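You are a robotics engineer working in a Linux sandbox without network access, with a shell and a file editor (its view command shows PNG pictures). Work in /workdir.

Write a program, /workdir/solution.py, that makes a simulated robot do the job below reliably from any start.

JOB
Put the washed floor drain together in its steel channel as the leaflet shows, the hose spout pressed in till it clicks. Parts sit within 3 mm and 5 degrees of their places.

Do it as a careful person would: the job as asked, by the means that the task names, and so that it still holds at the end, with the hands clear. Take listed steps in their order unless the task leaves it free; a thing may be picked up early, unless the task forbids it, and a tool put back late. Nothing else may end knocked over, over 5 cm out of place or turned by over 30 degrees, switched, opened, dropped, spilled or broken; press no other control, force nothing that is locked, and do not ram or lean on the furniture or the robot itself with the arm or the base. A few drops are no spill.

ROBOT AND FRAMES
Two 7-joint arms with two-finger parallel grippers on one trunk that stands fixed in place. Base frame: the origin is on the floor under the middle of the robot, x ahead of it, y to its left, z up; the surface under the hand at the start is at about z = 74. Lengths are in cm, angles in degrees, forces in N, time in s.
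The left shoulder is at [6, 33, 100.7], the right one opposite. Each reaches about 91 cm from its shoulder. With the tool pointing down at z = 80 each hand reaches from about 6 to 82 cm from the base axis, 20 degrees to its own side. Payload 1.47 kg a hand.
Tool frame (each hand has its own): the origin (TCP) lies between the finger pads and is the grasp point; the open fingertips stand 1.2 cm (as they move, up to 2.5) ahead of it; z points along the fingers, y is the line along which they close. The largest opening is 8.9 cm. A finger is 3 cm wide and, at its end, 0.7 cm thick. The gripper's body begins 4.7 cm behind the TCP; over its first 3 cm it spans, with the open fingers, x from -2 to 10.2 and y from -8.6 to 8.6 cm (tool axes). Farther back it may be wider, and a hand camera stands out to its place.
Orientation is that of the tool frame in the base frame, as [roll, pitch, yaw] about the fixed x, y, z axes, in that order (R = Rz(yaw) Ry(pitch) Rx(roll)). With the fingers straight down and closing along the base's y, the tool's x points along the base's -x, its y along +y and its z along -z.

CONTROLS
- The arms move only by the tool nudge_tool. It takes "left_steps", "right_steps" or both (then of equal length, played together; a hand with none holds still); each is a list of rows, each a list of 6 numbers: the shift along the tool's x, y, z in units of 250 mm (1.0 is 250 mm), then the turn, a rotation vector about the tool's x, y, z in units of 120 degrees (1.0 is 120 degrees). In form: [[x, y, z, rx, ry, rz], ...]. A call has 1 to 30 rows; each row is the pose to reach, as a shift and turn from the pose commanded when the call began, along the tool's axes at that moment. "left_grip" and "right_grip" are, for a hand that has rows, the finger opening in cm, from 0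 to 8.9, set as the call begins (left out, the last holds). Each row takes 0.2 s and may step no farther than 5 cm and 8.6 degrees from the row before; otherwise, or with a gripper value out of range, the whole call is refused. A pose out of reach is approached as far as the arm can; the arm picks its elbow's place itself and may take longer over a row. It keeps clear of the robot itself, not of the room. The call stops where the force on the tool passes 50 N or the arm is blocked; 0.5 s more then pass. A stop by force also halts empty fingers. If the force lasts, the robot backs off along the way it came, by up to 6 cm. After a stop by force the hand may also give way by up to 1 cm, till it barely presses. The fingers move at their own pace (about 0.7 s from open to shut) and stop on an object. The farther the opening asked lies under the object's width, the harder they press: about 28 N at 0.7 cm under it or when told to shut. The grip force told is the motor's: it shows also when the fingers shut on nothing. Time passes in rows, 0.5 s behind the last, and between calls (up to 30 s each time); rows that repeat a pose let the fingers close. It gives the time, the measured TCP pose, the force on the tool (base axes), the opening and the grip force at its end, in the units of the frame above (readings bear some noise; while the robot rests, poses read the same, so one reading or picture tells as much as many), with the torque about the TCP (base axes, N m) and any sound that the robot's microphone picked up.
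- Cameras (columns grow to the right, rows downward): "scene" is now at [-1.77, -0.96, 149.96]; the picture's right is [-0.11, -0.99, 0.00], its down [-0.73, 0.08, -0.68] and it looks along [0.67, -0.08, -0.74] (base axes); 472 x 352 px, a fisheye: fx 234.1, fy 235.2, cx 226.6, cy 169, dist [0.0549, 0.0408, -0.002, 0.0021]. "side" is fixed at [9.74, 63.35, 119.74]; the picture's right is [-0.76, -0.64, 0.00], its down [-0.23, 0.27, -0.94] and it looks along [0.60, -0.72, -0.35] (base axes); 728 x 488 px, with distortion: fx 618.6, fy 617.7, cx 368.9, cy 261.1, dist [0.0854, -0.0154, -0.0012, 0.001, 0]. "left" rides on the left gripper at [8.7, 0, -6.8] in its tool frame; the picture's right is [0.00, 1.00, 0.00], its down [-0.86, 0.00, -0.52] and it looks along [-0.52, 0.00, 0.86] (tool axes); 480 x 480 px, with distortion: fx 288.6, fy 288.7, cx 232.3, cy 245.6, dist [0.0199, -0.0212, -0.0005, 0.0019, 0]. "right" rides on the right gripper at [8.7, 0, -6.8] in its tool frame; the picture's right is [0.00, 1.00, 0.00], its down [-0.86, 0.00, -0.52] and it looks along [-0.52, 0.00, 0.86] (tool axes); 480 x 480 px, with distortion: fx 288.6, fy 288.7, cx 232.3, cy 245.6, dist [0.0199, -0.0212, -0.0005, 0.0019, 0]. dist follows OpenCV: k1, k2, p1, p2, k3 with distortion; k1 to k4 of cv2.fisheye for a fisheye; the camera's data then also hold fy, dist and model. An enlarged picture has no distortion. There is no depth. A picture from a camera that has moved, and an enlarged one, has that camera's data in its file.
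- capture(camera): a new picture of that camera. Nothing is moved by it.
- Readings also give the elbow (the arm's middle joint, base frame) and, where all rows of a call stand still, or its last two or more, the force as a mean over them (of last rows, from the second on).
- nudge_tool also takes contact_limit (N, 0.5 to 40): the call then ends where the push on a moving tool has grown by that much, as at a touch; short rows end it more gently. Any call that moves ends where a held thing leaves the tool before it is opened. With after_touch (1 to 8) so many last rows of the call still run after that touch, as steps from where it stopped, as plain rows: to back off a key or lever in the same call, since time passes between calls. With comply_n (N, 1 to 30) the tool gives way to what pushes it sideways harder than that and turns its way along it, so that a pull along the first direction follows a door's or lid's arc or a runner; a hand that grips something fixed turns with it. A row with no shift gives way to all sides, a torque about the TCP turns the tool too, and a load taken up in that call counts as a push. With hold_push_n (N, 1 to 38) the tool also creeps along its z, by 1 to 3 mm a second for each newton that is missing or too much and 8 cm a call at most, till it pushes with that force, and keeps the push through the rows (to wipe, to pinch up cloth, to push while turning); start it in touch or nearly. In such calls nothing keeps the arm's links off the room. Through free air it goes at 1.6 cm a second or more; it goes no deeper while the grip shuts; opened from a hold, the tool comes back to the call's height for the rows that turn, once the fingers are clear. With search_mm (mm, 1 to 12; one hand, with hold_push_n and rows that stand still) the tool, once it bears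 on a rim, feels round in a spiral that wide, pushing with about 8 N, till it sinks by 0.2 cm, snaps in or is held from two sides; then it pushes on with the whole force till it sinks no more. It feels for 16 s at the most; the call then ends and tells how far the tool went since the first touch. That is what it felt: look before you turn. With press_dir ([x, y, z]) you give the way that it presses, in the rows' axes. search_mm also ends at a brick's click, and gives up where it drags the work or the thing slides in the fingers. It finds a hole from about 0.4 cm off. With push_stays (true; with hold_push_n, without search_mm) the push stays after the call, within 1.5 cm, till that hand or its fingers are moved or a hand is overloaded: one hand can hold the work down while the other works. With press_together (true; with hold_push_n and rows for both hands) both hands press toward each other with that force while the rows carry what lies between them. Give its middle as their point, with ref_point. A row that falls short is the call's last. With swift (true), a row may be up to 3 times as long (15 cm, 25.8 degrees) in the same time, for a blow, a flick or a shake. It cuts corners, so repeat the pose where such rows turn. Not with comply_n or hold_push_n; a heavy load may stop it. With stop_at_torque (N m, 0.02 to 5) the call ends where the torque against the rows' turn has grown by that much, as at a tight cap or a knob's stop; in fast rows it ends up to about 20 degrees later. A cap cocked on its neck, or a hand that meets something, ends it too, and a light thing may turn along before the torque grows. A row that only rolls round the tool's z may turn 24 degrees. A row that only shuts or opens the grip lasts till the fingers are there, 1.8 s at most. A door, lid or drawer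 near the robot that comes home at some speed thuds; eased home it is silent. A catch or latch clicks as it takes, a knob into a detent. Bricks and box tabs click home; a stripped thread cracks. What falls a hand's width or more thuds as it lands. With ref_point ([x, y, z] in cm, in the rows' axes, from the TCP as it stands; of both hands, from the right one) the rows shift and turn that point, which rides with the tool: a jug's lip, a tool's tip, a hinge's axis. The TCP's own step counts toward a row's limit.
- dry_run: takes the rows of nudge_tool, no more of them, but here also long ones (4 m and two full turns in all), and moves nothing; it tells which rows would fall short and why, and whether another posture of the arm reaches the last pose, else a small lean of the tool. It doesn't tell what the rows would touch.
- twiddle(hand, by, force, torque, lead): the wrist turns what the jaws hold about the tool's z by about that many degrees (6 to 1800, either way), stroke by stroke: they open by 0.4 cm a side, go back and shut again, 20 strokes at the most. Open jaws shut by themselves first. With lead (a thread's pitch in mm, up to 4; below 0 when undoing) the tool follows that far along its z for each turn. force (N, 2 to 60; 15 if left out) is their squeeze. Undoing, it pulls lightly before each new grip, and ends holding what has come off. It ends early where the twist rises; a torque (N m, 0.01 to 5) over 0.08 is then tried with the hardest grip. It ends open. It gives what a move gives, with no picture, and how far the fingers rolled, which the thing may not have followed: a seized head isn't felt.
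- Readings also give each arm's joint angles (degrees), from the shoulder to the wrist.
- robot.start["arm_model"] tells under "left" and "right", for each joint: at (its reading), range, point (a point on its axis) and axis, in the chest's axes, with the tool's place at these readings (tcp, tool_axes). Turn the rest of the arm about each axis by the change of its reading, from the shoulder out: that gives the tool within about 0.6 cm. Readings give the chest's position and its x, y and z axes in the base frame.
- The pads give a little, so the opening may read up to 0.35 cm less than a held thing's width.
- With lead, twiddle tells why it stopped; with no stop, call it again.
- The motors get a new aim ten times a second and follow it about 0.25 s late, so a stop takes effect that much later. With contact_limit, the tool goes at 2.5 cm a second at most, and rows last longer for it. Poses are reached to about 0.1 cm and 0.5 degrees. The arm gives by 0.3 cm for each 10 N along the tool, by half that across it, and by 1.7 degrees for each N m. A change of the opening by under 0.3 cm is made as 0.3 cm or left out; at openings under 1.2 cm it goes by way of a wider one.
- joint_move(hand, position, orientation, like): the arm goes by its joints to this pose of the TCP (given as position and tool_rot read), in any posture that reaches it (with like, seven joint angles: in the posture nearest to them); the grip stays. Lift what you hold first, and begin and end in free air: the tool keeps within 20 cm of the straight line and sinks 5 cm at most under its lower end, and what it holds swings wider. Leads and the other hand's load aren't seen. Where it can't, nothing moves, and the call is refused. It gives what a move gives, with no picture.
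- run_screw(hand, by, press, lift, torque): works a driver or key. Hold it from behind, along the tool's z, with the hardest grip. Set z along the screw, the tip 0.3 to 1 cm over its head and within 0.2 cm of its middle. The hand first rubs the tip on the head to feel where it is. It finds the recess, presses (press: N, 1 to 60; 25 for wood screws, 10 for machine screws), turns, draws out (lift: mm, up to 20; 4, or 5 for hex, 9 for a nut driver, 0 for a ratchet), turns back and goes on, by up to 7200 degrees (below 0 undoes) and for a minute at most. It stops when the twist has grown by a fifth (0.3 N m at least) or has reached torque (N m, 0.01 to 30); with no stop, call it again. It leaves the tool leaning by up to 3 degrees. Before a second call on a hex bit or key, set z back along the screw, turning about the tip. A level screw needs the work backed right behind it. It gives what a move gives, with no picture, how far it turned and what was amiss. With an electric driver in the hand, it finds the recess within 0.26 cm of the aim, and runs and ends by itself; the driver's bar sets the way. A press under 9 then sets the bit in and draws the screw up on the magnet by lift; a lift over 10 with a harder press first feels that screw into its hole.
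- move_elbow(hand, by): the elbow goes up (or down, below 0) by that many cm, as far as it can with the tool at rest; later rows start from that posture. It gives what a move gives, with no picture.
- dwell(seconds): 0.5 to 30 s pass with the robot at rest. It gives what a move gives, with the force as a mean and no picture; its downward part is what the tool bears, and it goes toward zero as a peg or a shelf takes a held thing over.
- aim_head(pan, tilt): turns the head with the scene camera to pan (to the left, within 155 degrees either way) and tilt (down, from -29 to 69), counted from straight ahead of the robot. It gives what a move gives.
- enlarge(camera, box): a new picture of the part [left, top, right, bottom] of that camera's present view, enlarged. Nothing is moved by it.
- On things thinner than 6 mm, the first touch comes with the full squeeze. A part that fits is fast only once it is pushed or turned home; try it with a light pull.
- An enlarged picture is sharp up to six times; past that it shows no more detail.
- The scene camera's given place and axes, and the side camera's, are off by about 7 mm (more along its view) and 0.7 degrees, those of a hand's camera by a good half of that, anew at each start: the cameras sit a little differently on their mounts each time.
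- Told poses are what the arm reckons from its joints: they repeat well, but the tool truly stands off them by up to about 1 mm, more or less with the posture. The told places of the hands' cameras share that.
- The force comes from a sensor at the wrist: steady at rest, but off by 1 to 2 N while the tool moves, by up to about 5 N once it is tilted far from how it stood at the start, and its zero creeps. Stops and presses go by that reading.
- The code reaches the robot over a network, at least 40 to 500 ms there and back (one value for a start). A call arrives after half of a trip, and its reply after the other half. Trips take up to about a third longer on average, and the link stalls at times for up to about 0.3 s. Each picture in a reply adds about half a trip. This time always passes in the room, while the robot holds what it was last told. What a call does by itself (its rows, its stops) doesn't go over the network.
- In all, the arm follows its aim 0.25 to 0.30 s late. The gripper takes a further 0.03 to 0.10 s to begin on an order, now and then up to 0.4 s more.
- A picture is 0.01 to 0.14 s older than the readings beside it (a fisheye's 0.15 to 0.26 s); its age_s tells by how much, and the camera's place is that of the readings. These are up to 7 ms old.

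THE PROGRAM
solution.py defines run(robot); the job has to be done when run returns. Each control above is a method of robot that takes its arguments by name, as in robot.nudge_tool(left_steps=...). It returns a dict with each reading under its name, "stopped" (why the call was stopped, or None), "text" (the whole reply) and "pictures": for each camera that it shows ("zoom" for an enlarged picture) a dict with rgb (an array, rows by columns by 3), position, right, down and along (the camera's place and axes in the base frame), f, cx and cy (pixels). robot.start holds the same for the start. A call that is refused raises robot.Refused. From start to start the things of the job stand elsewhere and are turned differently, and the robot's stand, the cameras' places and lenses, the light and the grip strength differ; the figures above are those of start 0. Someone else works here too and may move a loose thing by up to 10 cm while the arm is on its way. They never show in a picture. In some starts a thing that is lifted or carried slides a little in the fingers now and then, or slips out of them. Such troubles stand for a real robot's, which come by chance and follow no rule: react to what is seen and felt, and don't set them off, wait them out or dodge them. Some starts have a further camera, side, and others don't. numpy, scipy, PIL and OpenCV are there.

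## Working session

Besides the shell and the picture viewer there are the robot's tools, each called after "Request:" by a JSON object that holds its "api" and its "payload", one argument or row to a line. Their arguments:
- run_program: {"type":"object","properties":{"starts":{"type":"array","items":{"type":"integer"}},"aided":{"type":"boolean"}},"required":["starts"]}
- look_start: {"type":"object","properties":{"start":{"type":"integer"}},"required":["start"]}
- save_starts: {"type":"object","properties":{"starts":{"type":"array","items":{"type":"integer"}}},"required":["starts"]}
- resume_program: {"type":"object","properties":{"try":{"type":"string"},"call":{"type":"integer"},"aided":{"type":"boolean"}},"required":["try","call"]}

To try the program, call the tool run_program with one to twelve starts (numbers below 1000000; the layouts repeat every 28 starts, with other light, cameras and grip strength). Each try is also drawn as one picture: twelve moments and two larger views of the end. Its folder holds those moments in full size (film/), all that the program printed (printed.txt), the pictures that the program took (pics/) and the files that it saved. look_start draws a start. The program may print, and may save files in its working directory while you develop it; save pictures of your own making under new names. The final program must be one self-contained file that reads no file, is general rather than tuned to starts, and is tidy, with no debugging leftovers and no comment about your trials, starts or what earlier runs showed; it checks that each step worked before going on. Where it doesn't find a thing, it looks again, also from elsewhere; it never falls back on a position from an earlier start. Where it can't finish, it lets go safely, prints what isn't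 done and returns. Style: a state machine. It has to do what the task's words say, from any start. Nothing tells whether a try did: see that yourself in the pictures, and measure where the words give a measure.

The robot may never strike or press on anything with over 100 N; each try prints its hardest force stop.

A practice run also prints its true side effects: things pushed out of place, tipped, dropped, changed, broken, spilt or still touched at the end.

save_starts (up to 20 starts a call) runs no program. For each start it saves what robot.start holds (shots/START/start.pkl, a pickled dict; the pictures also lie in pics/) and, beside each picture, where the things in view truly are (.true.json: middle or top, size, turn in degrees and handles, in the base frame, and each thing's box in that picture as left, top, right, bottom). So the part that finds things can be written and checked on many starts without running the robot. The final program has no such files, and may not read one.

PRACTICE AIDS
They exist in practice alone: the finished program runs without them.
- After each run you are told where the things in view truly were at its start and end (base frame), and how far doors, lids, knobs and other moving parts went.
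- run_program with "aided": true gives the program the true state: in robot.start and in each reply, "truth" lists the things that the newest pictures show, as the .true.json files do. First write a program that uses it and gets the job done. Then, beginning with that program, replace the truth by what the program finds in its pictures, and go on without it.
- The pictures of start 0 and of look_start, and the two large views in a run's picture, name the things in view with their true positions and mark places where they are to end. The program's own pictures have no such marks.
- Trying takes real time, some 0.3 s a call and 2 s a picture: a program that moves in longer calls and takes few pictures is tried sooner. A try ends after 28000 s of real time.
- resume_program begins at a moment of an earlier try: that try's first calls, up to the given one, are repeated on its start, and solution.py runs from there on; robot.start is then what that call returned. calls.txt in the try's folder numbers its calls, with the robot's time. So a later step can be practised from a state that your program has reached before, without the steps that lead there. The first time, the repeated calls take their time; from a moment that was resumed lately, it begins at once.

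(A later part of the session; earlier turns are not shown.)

```bash
cd /workdir; ls; ls dev dev/src; wc -l dev/src/*
```

```text
dev
ls_truth.py
pics
runs
shots
solution.py
start0
dev:
b2.py
bench.py
build.sh
cams0.pkl
cr.pkl
debug_tail.py
drops.py
drops2.py
e1.py
e2.py
e3.py
e4.py
e5.py
e6.py
e7.py
e8.py
e9.py
edit.py
geo0.py
lib0.py
lib1.py
lib2.py
m1.pkl
m1.py
m1b.pkl
m1b.py
m1c.pkl
m1c.py
m2.py
m3.py
m4.py
m5.py
metro.py
resume.py
s1.py
s2.py
sheet.py
src
src_v1
t1.py
t2.py
t3.py
t4.py
t5.py
t6.py
t7.py

dev/src:
10_geometry.py
20_gripper.py
25_parts.py
30_vision.py
40_planning.py
50_hand.py
60_job.py
   246 dev/src/10_geometry.py
    53 dev/src/20_gripper.py
   183 dev/src/25_parts.py
   278 dev/src/30_vision.py
   252 dev/src/40_planning.py
   210 dev/src/50_hand.py
   739 dev/src/60_job.py
  1961 total
```

```bash
cd /workdir; cat dev/src/10_geometry* dev/src/20_gripper* dev/src/25_parts*
```

```text
"""Puts the floor drain together: seal, odour trap, dip tube, hair basket, two combs, grate, spout.

Every thing is known by its shape. The hand cameras find it, a planner chooses hand and grip, and a
state machine takes each part through find, pick, (hand over,) seat, press and verify.
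Lengths are in cm, angles in degrees, forces in N; a pose is a 4 x 4 matrix.
"""
import re
from dataclasses import dataclass, field, replace
from enum import Enum, auto
from functools import cached_property, lru_cache
from itertools import product

import cv2
import numpy as np
from numpy.linalg import inv, norm
from scipy.optimize import least_squares
from scipy.spatial import cKDTree
from scipy.spatial.distance import cdist
from scipy.spatial.transform import Rotation

# ---------------------------------------------------------------- geometry

UP = np.array([0.0, 0.0, 1.0])
SIDES = (-1, 1)


def pose(R=np.eye(3), p=(0, 0, 0)):
    T = np.eye(4)
    T[:3, :3], T[:3, 3] = R, p
    return T


def shift(*p):
    return pose(p=np.ravel(p))


def turn(axis, angle):
    return pose(Rotation.from_euler(axis, angle, degrees=True).as_matrix())


def twist(v):
    """The pose that shifts by v[:3] and turns by the rotation vector v[3:] (radians)."""
    return pose(Rotation.from_rotvec(v[3:]).as_matrix(), v[:3])


def put(T, points):
    """Points in the frame that T is given in; T may be a stack of poses."""
    points = np.asarray(points, float)
    origin = T[..., :3, 3] if points.ndim == 1 else T[..., None, :3, 3]
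    return points @ np.swapaxes(T[..., :3, :3], -1, -2) + origin


def unit(v):
    return v / np.maximum(norm(v, axis=-1, keepdims=True), 1e-9)


def angle_between(a, b):
    return np.degrees(np.arccos(np.clip((unit(a) * unit(b)).sum(-1), -1, 1)))


def rotation_vector(A, B):
    """The turn from pose A to pose B, in degrees about A's axes."""
    return Rotation.from_matrix(A[:3, :3].T @ B[:3, :3]).as_rotvec(degrees=True)


def apart(A, B):
    """The distance and the angle between two poses."""
    return np.array([norm(A[:3, 3] - B[:3, 3]), norm(rotation_vector(A, B))])


def heading_of(T):
    return np.degrees(np.arctan2(T[1, 0], T[0, 0]))


def flattened(T):
    """A pose with its tilt taken out."""
    return shift(T[:3, 3]) @ turn('z', heading_of(T))


def line(A, B, step, angle):
    """Poses on the straight way from A to B, at most step and angle apart; A is left out."""
    move, spin = B[:3, 3] - A[:3, 3], np.radians(rotation_vector(A, B))
    count = int((apart(A, B) / (step, angle)).max()) + 1
    return [shift(move * t) @ A @ twist(np.r_[0, 0, 0, spin * t]) for t in np.arange(1, count + 1) / count]


@lru_cache(None)
def aim(heading, lean=0):
    """A tool that points down with its camera toward heading, the fingers leaning that way too."""
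    return turn('z', heading) @ turn('y', -lean) @ turn('x', 180)


def steps(a, b, spacing):
    return np.linspace(a, b, int(np.ceil(np.max(np.abs(np.subtract(b, a))) / spacing)) + 1)


# ---------------------------------------------------------------- shapes

def block(x, y, z0, z1, at=(0, 0), bore=0):
    return at[0] - x, at[1] - y, z0, at[0] + x, at[1] + y, z1, bore


def rectangle(x, y, z, at=(0, 0)):
    corners = [(at[0] + a * x, at[1] + b * y, z) for a, b in ((-1, -1), (1, -1), (1, 1), (-1, 1))]
    return list(zip(corners, corners[1:] + corners[:1]))


def uprights(x, y, z0, z1, at=(0, 0)):
    return [(a, (*a[:2], z1)) for a, _ in rectangle(x, y, z0, at)]


class Shape:
    """A body made of a (radius, height) profile turned about z and of blocks.

    lines are its straight edges; echoes are the shifts along x at which these nearly match themselves.
    """

    def __init__(self, profile=(), blocks=(), lines=(), spacing=0.25, echoes=()):
        self.echoes = echoes
        profile = np.array(profile, float).reshape(-1, 2)
        self.segments = np.c_[profile[:-1], profile[1:]]
        self.blocks = np.array(blocks, float).reshape(-1, 7)
        self.cloud = np.vstack(list(self._surface(spacing)))
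        self.tree = cKDTree(self.cloud)
        self.middle, self.half = (self.cloud.min(0) + self.cloud.max(0)) / 2, np.ptp(self.cloud, axis=0) / 2
        self.radius = norm(self.cloud - self.middle, axis=1).max()
        self.sparse = self.cloud[np.unique(np.round(self.cloud / 0.8), axis=0, return_index=True)[1]]
        a = np.radians(np.arange(0, 360, 7.5))
        edges = [(np.c_[r * np.cos(a), r * np.sin(a), z + 0 * a], np.c_[-np.sin(a), np.cos(a), 0 * a])
                 for r, z in np.unique(profile, axis=0) if r > 0]
        edges += [self._line(*ends, 1.75 * spacing) for ends in np.array(lines, float)]
        self.edges = [np.vstack(column) for column in zip(*edges)]

    def _surface(self, spacing):
        for r0, z0, r1, z1 in self.segments:
            for r, z in steps((r0, z0), (r1, z1), spacing):
                a = np.linspace(0, 2 * np.pi, int(2 * np.pi * r / spacing) + 1, endpoint=False)
                yield np.c_[r * np.cos(a), r * np.sin(a), z + 0 * a]
        for b in self.blocks:
            grid = np.stack(np.meshgrid(*[steps(b[i], b[i + 3], spacing) for i in range(3)]), -1).reshape(-1, 3)
            yield grid[((grid == b[:3]) | (grid == b[3:6])).any(1) & (norm(grid[:, :2], axis=1) >= b[6])]

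    @staticmethod
    def _line(a, b, spacing):
        n = max(2, int(norm(b - a) / spacing))
        return a + (np.arange(n)[:, None] + 0.5) / n * (b - a), np.tile(unit(b - a), (n, 1))

    def outline(self, eye):
        """The edge points that show from eye, with their tangents."""
        edges = [self.edges]
        for r0, z0, r1, z1 in self.segments:
            if z1 - z0 > 0.35:
                grazing = (r0 + (r1 - r0) / (z1 - z0) * (eye[2] - z0)) / max(norm(eye[:2]), 1e-6)
                for side in SIDES if abs(grazing) < 1 else ():
                    a = np.arctan2(eye[1], eye[0]) + side * np.arccos(grazing)
                    ends = np.array([(r * np.cos(a), r * np.sin(a), z) for r, z in ((r0, z0), (r1, z1))])
                    edges.append(self._line(*ends, 0.25))
        points, tangents = (np.vstack(column) for column in zip(*edges))
        shown = self.cast(eye, unit(points - eye)) > norm(points - eye, axis=1) - 0.08
        return points[shown], tangents[shown]

    def room(self, centres, radii, limit):
        """How far each ball stays from the surface, told up to limit."""
        room = np.full(radii.shape, float(limit))
        near = (np.abs(centres - self.middle) - self.half).max(-1) < radii + limit
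        for group in (near & (radii < 1.05), near & (radii >= 1.05)):
            if group.any():
                distance = self.tree.query(centres[group], distance_upper_bound=radii[group].max() + limit, eps=0.03)[0]
                room[group] = np.minimum(distance - radii[group], limit)
        return room

    def cast(self, eye, rays):
        """How far each ray from eye goes till it meets the body."""
        (x, y, z), (u, v, w) = eye, rays.T[..., None]
        r0, z0, r1, z1 = self.segments.T
        flat = np.abs(z1 - z0) < 1e-3
        with np.errstate(all='ignore'):
            t = (z0[flat] - z) / w
            r = np.hypot(x + t * u, y + t * v)
            hits = [np.where((r - r0[flat]) * (r - r1[flat]) <= 0, t, -1)]
            slope = ((r1 - r0) / (z1 - z0))[~flat]
            r = r0[~flat] + slope * (z - z0[~flat])
            a, b, c = u * u + v * v - (slope * w) ** 2, x * u + y * v - r * slope * w, x * x + y * y - r * r
            for side in SIDES:
                t = (side * np.sqrt(b * b - a * c) - b) / a
                hits.append(np.where((z + t * w - z0[~flat]) * (z + t * w - z1[~flat]) <= 0, t, -1))
            near, far = -np.inf, np.inf
            for i, d in enumerate((u, v, w)):
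                t0, t1 = (self.blocks[:, i] - eye[i]) / d, (self.blocks[:, i + 3] - eye[i]) / d
                near, far = np.maximum(near, np.minimum(t0, t1)), np.minimum(far, np.maximum(t0, t1))
            hits.append(np.where((near < far) & (np.hypot(x + near * u, y + near * v) >= self.blocks[:, 6]), near, -1))
        hits = np.hstack(hits)
        return np.where(hits > 0, hits, np.inf).min(1)


def channel_shape():
    lines = (rectangle(15, 6, 10.65) + rectangle(15, 6, 7.05) + uprights(15, 6, 7.05, 10.65)
             + rectangle(14.85, 5.85, 10.65) + rectangle(14.6, 5.6, 10.35) + rectangle(13.75, 5.6, 7.45))
    blocks = [block(15, 6, 7.05, 7.45, bore=4.8)]
    for s in SIDES:
        blocks += [block(15, 0.075, 7.05, 10.65, (0, s * 5.925)), block(15, 0.2, 7.05, 10.35, (0, s * 5.8)),
                   block(0.075, 6, 7.05, 10.65, (s * 14.925, 0)), block(0.2, 6, 7.05, 10.35, (s * 14.8, 0)),
                   block(0.625, 6, 7.05, 9.95, (s * 14.375, 0))]
        lines += [((s * x, -5.6, 9.95), (s * x, 5.6, 9.95)) for x in (13.75, 14.6)]
    for s, t in product(SIDES, SIDES):
        blocks += [block(0.4, 0.4, 0, 7.05, (s * 12.5, t * 4.7)), block(1.15, 1.15, 0, 0.8, (s * 12.5, t * 4.7))]
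        for side in SIDES:
            inner, outer = s * 8.8 + side * 0.745, s * 8.8 + side * 1.03
            lines += [((inner, t * 5.1, 7.45), (inner, t * 5.1, 9.35)), ((outer, t * 5.1, 7.45), (outer, t * 5.1, 9.6))]
    sump = [(2.85, 4.85), (2.85, 0.75), (2.45, 0.75), (2.45, 5.1), (2.6, 5.25), (4.8, 5.25), (4.8, 7.45)]
    return Shape([(5.2, 7.05), (5.2, 4.85)] + sump, blocks, lines)


def comb_shape():
    blocks = [block(0.7, 5.55, 0, 0.28), block(0.7, 1, 0, 2.25)]
    lines = rectangle(0.7, 5.55, 0) + uprights(0.7, 5.55, 0, 2.05) + rectangle(0.7, 1, 2.25) + uprights(0.7, 1, 0.28, 2.25)
    for s in SIDES:
        blocks.append(block(0.7, 0.175, 0, 2.05, (0, s * 5.375)))
        lines += rectangle(0.7, 0.175, 2.05, (0, s * 5.375))
        for x in (-0.7, 0.7):
            lines += [((x, s, 0.28), (x, s * 5.2, 0.28)), ((x, s * 5.2, 0.28), (x, s * 5.2, 2.05))]
        blocks += [block(0.13, 0.13, 0, 1.95, (0, s * (1.5 + 0.64 * i))) for i in range(6)]
    return Shape((), blocks, lines)


def grate_shape():
    lines = rectangle(14.52, 5.52, 0.3) + rectangle(14.52, 5.52, 0)
    for s, t, i, edge in product(SIDES, SIDES, range(10), (-0.21, 0.21)):
        x = s * (3.2 + 1.05 * i) + edge
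        lines.append(((x, t * 1.7, 0.3), (x, t * 3.2, 0.3)))
    collar = [(2, 0.3), (2, 1.9), (1.9, 2), (1.65, 2), (1.5, 1.85), (1.5, 0)]
    return Shape(collar, [block(14.52, 5.52, 0, 0.3, bore=1.5)], lines, echoes=(-2.1, -1.05, 1.05, 2.1))


CHANNEL, COMB, GRATE = channel_shape(), comb_shape(), grate_shape()
SEAL = Shape([(2.1, 0), (2.3, 0), (2.4, 0.1), (2.4, 1.6), (2.9, 1.6), (2.9, 2.3), (2.8, 2.4), (2.3, 2.4), (2.1, 2.2),
              (2.1, 0)])
TRAP = Shape([(0, 0), (1.9, 0), (2.05, 0.15), (2.05, 4.4), (2.7, 4.4), (2.7, 5.16), (2.6, 5.26), (1.96, 5.26),
              (1.76, 5.06), (1.76, 0.3), (0, 0.3)])
TUBE = Shape([(0.9, 0), (1.2, 0), (1.2, 2.3), (1.7, 3.2), (1.7, 4), (2.6, 4), (2.6, 4.7), (2.5, 4.8), (1.7, 4.8),
              (1.5, 4.6), (1.5, 3.2), (0.9, 2.3), (0.9, 0)])
BASKET = Shape([(0, 0), (1.45, 0), (1.45, 0.75), (2.7, 0.75), (2.7, 1.8), (2.46, 1.8), (2.46, 0.93), (1.2, 0.93),
                (1.2, 0.2), (0.38, 0.2), (0.38, 1.72), (0.7, 1.72), (0.7, 2.6), (0.6, 2.7), (0, 2.7)])
SPOUT = Shape([(0.9, 0), (1.3, 0), (1.45, 0.15), (1.45, 1.2), (2.1, 1.2), (2.1, 1.9), (1.9, 2.1), (1.55, 2.1),
               (1.45, 3.3), (1.3, 4.5), (1.15, 5.7), (0.9, 5.7), (0.9, 0)])
LEAFLET = Shape((), [block(14.85, 21, -0.3, 0)], rectangle(14.85, 21, 0), spacing=0.6)


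# ---------------------------------------------------------------- the gripper

WIDEST = 8.9


def fingertip(width):
    """How far the fingertips stand ahead of the tool's origin at this opening."""
    return np.sqrt(30.25 - (width / 2 - 0.9) ** 2) - 3


@lru_cache(None)
def gripper(width):
    """The gripper, its camera and the wrist as balls (x, y, z, radius) in the tool's frame."""
    tip, half = fingertip(width), width / 2
    elbow = np.interp(width, (0, 5.8, 8.9), (4.2, 6.7, 7.7)), np.interp(width, (0, 5.8, 8.9), (-4, -5.4, -6.8))
    rods = [((0.5, 0, -9), (0, 0, -14), 3.4), ((0, 0, -15), (0, 0, -26), 4.1), ((3.5, 0, -13), (8, 0, -9), 1),
            ((-4.3, -1, -9.5), (-4.3, 1, -9.5), 1.7), ((-4.3, -1, -11), (-4.3, 1, -11), 1.7),
            ((8.7, 0, -7.7), (8.7, 0, -9), 2.1), ((0.5, -3.3, -8.5), (0.5, 3.3, -8.5), 2.9)]
    rods += [((x, -4.4, -5.5), (x, 4.4, -5.5), 1) for x in (-1.3, 0.5, 2.3)]
    for s in SIDES:
        rods += [((x, s * (half + 0.33), tip - 0.34), (x, s * (half + 0.33), tip - 3.8), 0.33) for x in (-1.2, -0.6, 0, 0.6, 1.2)]
        rods += [((-1.25, s * (half + y), tip - 0.12), (1.25, s * (half + y), tip - 0.12), 0.12) for y in (0.12, 0.54)]
        rods += [((x, s * (half + 0.87), tip - 1), (x, s * (half + 0.87), tip - 3.8), 0.43) for x in (-0.4, 0.4)]
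        for x in (-0.6, 0.6):
            rods += [((x, s * (half + 0.8), tip - 4.5), (x, s * elbow[0], elbow[1]), 0.85)]
    return np.array([(*p, r) for a, b, r in rods for p in steps(a, b, max(r, 0.5))])


def pad_margin(points, width):
    """How far the pads, closed to this width, could be off before their edges met one of these points."""
    x, y, z = np.abs(points[:, 0]), np.abs(points[:, 1]) - width / 2, points[:, 2] - fingertip(width)
    margin = np.hypot(np.maximum(x - 1.15, 0), np.maximum(z + 0.4, 0)) - 0.4
    return margin[(y > 0.12) & (y < 0.8)].min(initial=np.inf)


def sweep(*widths):
    return np.vstack([gripper(round(width, 1)) for width in widths])


def dots(points, radius=0):
    return np.c_[points, np.full(len(points), radius)]


def placed(balls, T):
    """Balls carried along to pose T, or to each of a stack of poses."""
    centres = put(T, balls[:, :3])
    return np.concatenate([centres, np.broadcast_to(balls[:, 3:], centres.shape[:-1] + (1,))], -1)


def gap(a, b):
    return (cdist(a[:, :3], b[:, :3]) - a[:, 3:] - b[:, 3]).min()


# ---------------------------------------------------------------- the parts and how to hold them

@dataclass
class Hold:
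    """A place to pinch a part: the pads close along frame's y onto its origin; lean 0 comes down frame's z."""
    frame: np.ndarray
    width: float
    leans: tuple = range(-165, 181, 15)
    final: bool = False
    cost: float = 0
    margin: float = 0.25        # what the pads' edges have to keep from the rest of the part
    depths: tuple = (1.4, 1, 0.7, 0.45, 0.25)
    asides: tuple = (0, -0.7, 0.7, -1.15, 1.15)


@dataclass
class Grip:
    """The tool's pose in a part's frame, with the part's width there; a final grip may bring it to its seat."""
    pose: np.ndarray
    width: float
    final: bool = False
    cost: float = 0
    swivel: float = 0           # by how much the closing fingers turn the part on the spot

    @property
    def opening(self):
        return min(WIDEST, self.width + 1.8 + abs(self.swivel) / 14)


def distinct(grips, count, usable=lambda grip: True):
    """The first few usable grips that differ from each other."""
    chosen = []
    for grip in grips:
        if len(chosen) < count and all((apart(grip.pose, other.pose) > (1.2, 10)).any() for other in chosen) and usable(grip):
            chosen.append(grip)
    return chosen


@dataclass(eq=False)
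class Kind:
    name: str
    shape: Shape
    colour: str
    tilts: tuple                # the tilts at which it can lie on a level surface
    spin: int = 0               # the turn about z that leaves it alike; 0 if it is round
    seats: tuple = ()           # its poses in the finished drain, in the channel's frame
    holds: tuple = ()
    mouth: float = 0            # how far above its seat it first meets its guide
    entry: float = 0            # how far above its seat the fingers may let go of it
    pusher: tuple = None        # the opening and the height at which the fingertips can push it home
    clicks: bool = False
    swivels: tuple = (0,)

    @cached_property
    def spins(self):
        return np.array([turn('z', a) for a in range(0, 360, self.spin or 15)])

    def grounded(self, T):
        """The pose in which, turned like T, it touches the ground with its middle over the origin."""
        return shift(*-put(T, self.shape.middle)[:2], -put(T, self.shape.cloud)[:, 2].min()) @ T

    def resting(self, tilt, heading):
        return self.grounded(turn('z', heading) @ turn('y', tilt))

    @cached_property
    def rests(self):
        """For each tilt, its resting poses at all headings."""
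        step = 20 if self.shape.radius < 5 else 7.5
        return [[self.resting(tilt, heading) for heading in np.arange(0, 360 if tilt % 180 else self.spin or 1, step)]
                for tilt in self.tilts]

    @cached_property
    def tumbles(self):
        """Its poses for all the ways in which it may have fallen among other things, in groups."""
        if self.spin:
            rolls = range(0, 181, 45) if len(self.tilts) > 1 else (0, 15)
            return [[turn('z', heading) @ turn('x', pitch) @ turn('y', roll) @ shift(-self.shape.middle)
                     for heading, pitch in product(range(0, 360, 10), (-22, 0, 22))] for roll in rolls]
        return [[turn('z', heading) @ turn('y', tilt) @ shift(-self.shape.middle)
                 for heading in np.arange(0, 360, 20 / max(np.sin(np.radians(tilt)), 0.05))] for tilt in range(0, 181, 18)]

    @cached_property
    def grips(self):
        """All grips that its holds allow, the firmest first."""
        grips = []
        for hold in self.holds:
            for lean, depth, aside in product(hold.leans, hold.depths, hold.asides):
                T = hold.frame @ aim(0, lean) @ shift(aside, 0, depth - fingertip(hold.width))
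                final = hold.final and abs(lean) <= 50
                cost = hold.cost + 0.5 * (1.4 - depth) + 0.5 * aside ** 2 + final * (abs(lean) / 30) ** 1.5
                balls = placed(gripper(hold.width), T)
                if (pad_margin(put(inv(T), self.shape.cloud), hold.width) >= hold.margin
                        and self.shape.room(balls[:, :3], balls[:, 3], 0.1).min() > -0.15):
                    grips += [Grip(T, hold.width, final, cost + abs(a) / 15, a) for a in self.swivels[:1 if aside else None]]
        return sorted(grips, key=lambda grip: grip.cost)


TOP = (0, -8, 8, -15, 15, -22, 22, -30, 30, 38, 45, 50)
FLANK = tuple(s * a for s in SIDES for a in range(60, 181, 15))
FOOT = tuple(180 + a for a in TOP)
ACROSS, ON_EDGE = turn('z', 90), turn('x', 90) @ turn('y', 90)

KINDS = {kind.name: kind for kind in (
    Kind('leaflet', LEAFLET, 'printed', (-63,)),
    Kind('channel', CHANNEL, 'grey', (0,), 180),
    Kind('seal', SEAL, 'black', (0, 72, 180), 0, (shift(0, 0, 3.68),), mouth=1.6, entry=1.15, pusher=(4.4, 2.4), holds=(
        *[Hold(shift(0, s * 2.18, 1.9), 1.4, TOP, final=True, margin=-1, asides=(0,)) for s in SIDES],
        *[Hold(shift(0, s * 1.93, 0.4), 0.9, FOOT, margin=-1, asides=(0,)) for s in SIDES],
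        Hold(shift(2.2, 0, 1.2) @ ON_EDGE, 2.4, range(-30, 31, 15), cost=1))),
    Kind('odour trap', TRAP, 'blue', (0, 81, 180), 0, (shift(0, 0, 1.68),), mouth=4.4, entry=0.8, pusher=(3.9, 5.26), holds=(
        Hold(shift(0, 0, 4.9), 5.4, TOP + FLANK, final=True), Hold(shift(0, 0, 2), 4.1, FLANK),
        Hold(shift(0, 0, 0.8), 4.1, FOOT))),
    Kind('dip tube', TUBE, 'grey', (0, 71, 180), 0, (shift(0, 0, 2.94),), mouth=4, entry=0.9, pusher=(3.6, 4.8), holds=(
        Hold(shift(0, 0, 4.45), 5.2, TOP + FLANK, final=True), Hold(shift(0, 0, 0.7), 2.4, FLANK))),
    Kind('hair basket', BASKET, 'green', (0, 90, 156, 180), 0, (shift(0, 0, 6.99),), mouth=0.75, holds=(
        Hold(shift(0, 0, 1.35), 5.4, TOP + FLANK, final=True), Hold(shift(0, 0, 2.25), 1.4, TOP, final=True, cost=0.8))),
    Kind('hair comb', COMB, 'yellow', (0, 90, 180), 180, (shift(-8.8, 0, 7.47), shift(8.8, 0, 7.47)), mouth=3.2, holds=(
        Hold(shift(0, 0, 1.7) @ ACROSS, 1.4, TOP + (60,), final=True),
        *[Hold(shift(0, 0, 1.5) @ turn('y', skew) @ ACROSS, 1.4, TOP, cost=2 + abs(skew) / 10) for skew in (-22, -12, 12, 22)],
        Hold(shift(0, 5.1, 0.8) @ ACROSS, 1.4, TOP + FOOT, cost=1),
        *[Hold(shift(0, y, 0.2) @ ACROSS, 1.4, FOOT, cost=2, depths=(1, 0.5)) for y in (0, 3.3)],
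        *[Hold(shift(0, y, width / 2) @ ON_EDGE, width, TOP, cost=cost, depths=(1, 0.55, 0.25), margin=0.1)
          for y, width, cost in ((-5.1, 2.05, 1), (5.1, 2.05, 1), (-3.3, 1.95, 2), (3.3, 1.95, 2), (0, 2.25, 2))]), swivels=(0, -20, 20, -38, 38)),
    Kind('grate', GRATE, 'grey', (0,), 180, (shift(0, 0, 10.07),), mouth=0.7, holds=tuple(
        Hold(shift(0, 0, 1.4) @ turn('z', a), 4, TOP, final=True) for a in range(0, 180, 15))),
    Kind('hose spout', SPOUT, 'grey', (0, 58, 104, 180), 0, (shift(0, 0, 10.8),), mouth=1.2, entry=0.4,
         pusher=(3.3, 2.1), clicks=True, holds=(
        Hold(shift(0, 0, 1.65), 4.2, TOP[:5], final=True, depths=(0.3,)),
        Hold(shift(0, 0, 1.55), 4.2, FLANK, depths=(1.4, 1, 0.7), asides=(0, -0.7, 0.7)),
        Hold(shift(0, 0, 0.45), 2.9, FLANK + (-96, 96), cost=1.5, margin=0.3, depths=(1.4, 1)))),
)}
ORDER = ('seal', 'odour trap', 'dip tube', 'hair basket', 'hair comb', 'hair comb', 'grate', 'hose spout')


@dataclass(eq=False)
class Thing:
    kind: Kind
    pose: np.ndarray = None
    seat: np.ndarray = None     # its place in the channel's frame, once one is taken
    done: bool = False

    @property
    def shape(self):
        return self.kind.shape

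    @property
    def middle(self):
        return put(self.pose, self.shape.middle)

    @property
    def top(self):
        """A few points that lie over its upper parts, level with its highest."""
        points = put(self.pose, self.shape.sparse)
        points = points[points[:, 2] >= np.percentile(points[:, 2], 75) - 0.01]
        points[:, 2] = put(self.pose, self.shape.cloud)[:, 2].max()
        return points[::len(points) // 50 + 1]

    def swivelled(self, angle):
        """Its pose turned about the upright through its middle; a round thing's with its y level."""
        T = shift(self.middle) @ turn('z', angle) @ shift(-self.middle) @ self.pose
        return T if self.kind.spin else T @ turn('z', np.degrees(np.arctan2(-T[2, 1], -T[2, 0])))

    def pinches(self):
        """Grips for when none of its own holds can be had: wherever two upright pads meet it squarely as it lies."""
        T, shape, grips = self.swivelled(0), self.shape, []
        spots = put(T, shape.middle + np.outer((0, -0.65, 0.65), shape.half * (shape.half == shape.half.max())))
        for spot, heading, lean, depth in product(spots, range(0, 360, 15), range(-36, 61, 12), (1.4, 0.7)):
            tips = inv(T) @ shift(spot) @ turn('z', heading_of(T @ ACROSS)) @ aim(heading, lean) @ shift(0, 0, depth)
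            points = put(inv(tips), shape.cloud)
            points = points[(np.abs(points[:, 0]) < 1.55) & (points[:, 2] < 0)]
            if len(points):
                ends, width = (points[:, 1].min(), points[:, 1].max()), np.ptp(points[:, 1])
                points = points[(np.abs(points[:, 0]) < 1.2) & (points[:, 2] < -0.35)]
                contacts = [points[np.abs(points[:, 1] - end) < 0.08, ::2] for end in ends]
                if 1.2 < width < 7.6 and cdist(*contacts).min(initial=np.inf) < 0.3 * width:
                    grips.append(Grip(tips @ shift(0, np.mean(ends), -fingertip(width)), width, cost=5.4 - depth))
        return sorted(grips, key=lambda grip: grip.cost)

    def overlaps(self, other):
        points = put(inv(other.pose) @ self.pose, self.shape.sparse)
        return (other.shape.room(points, np.zeros(len(points)), 1) < 0.3).mean() > 0.1
```

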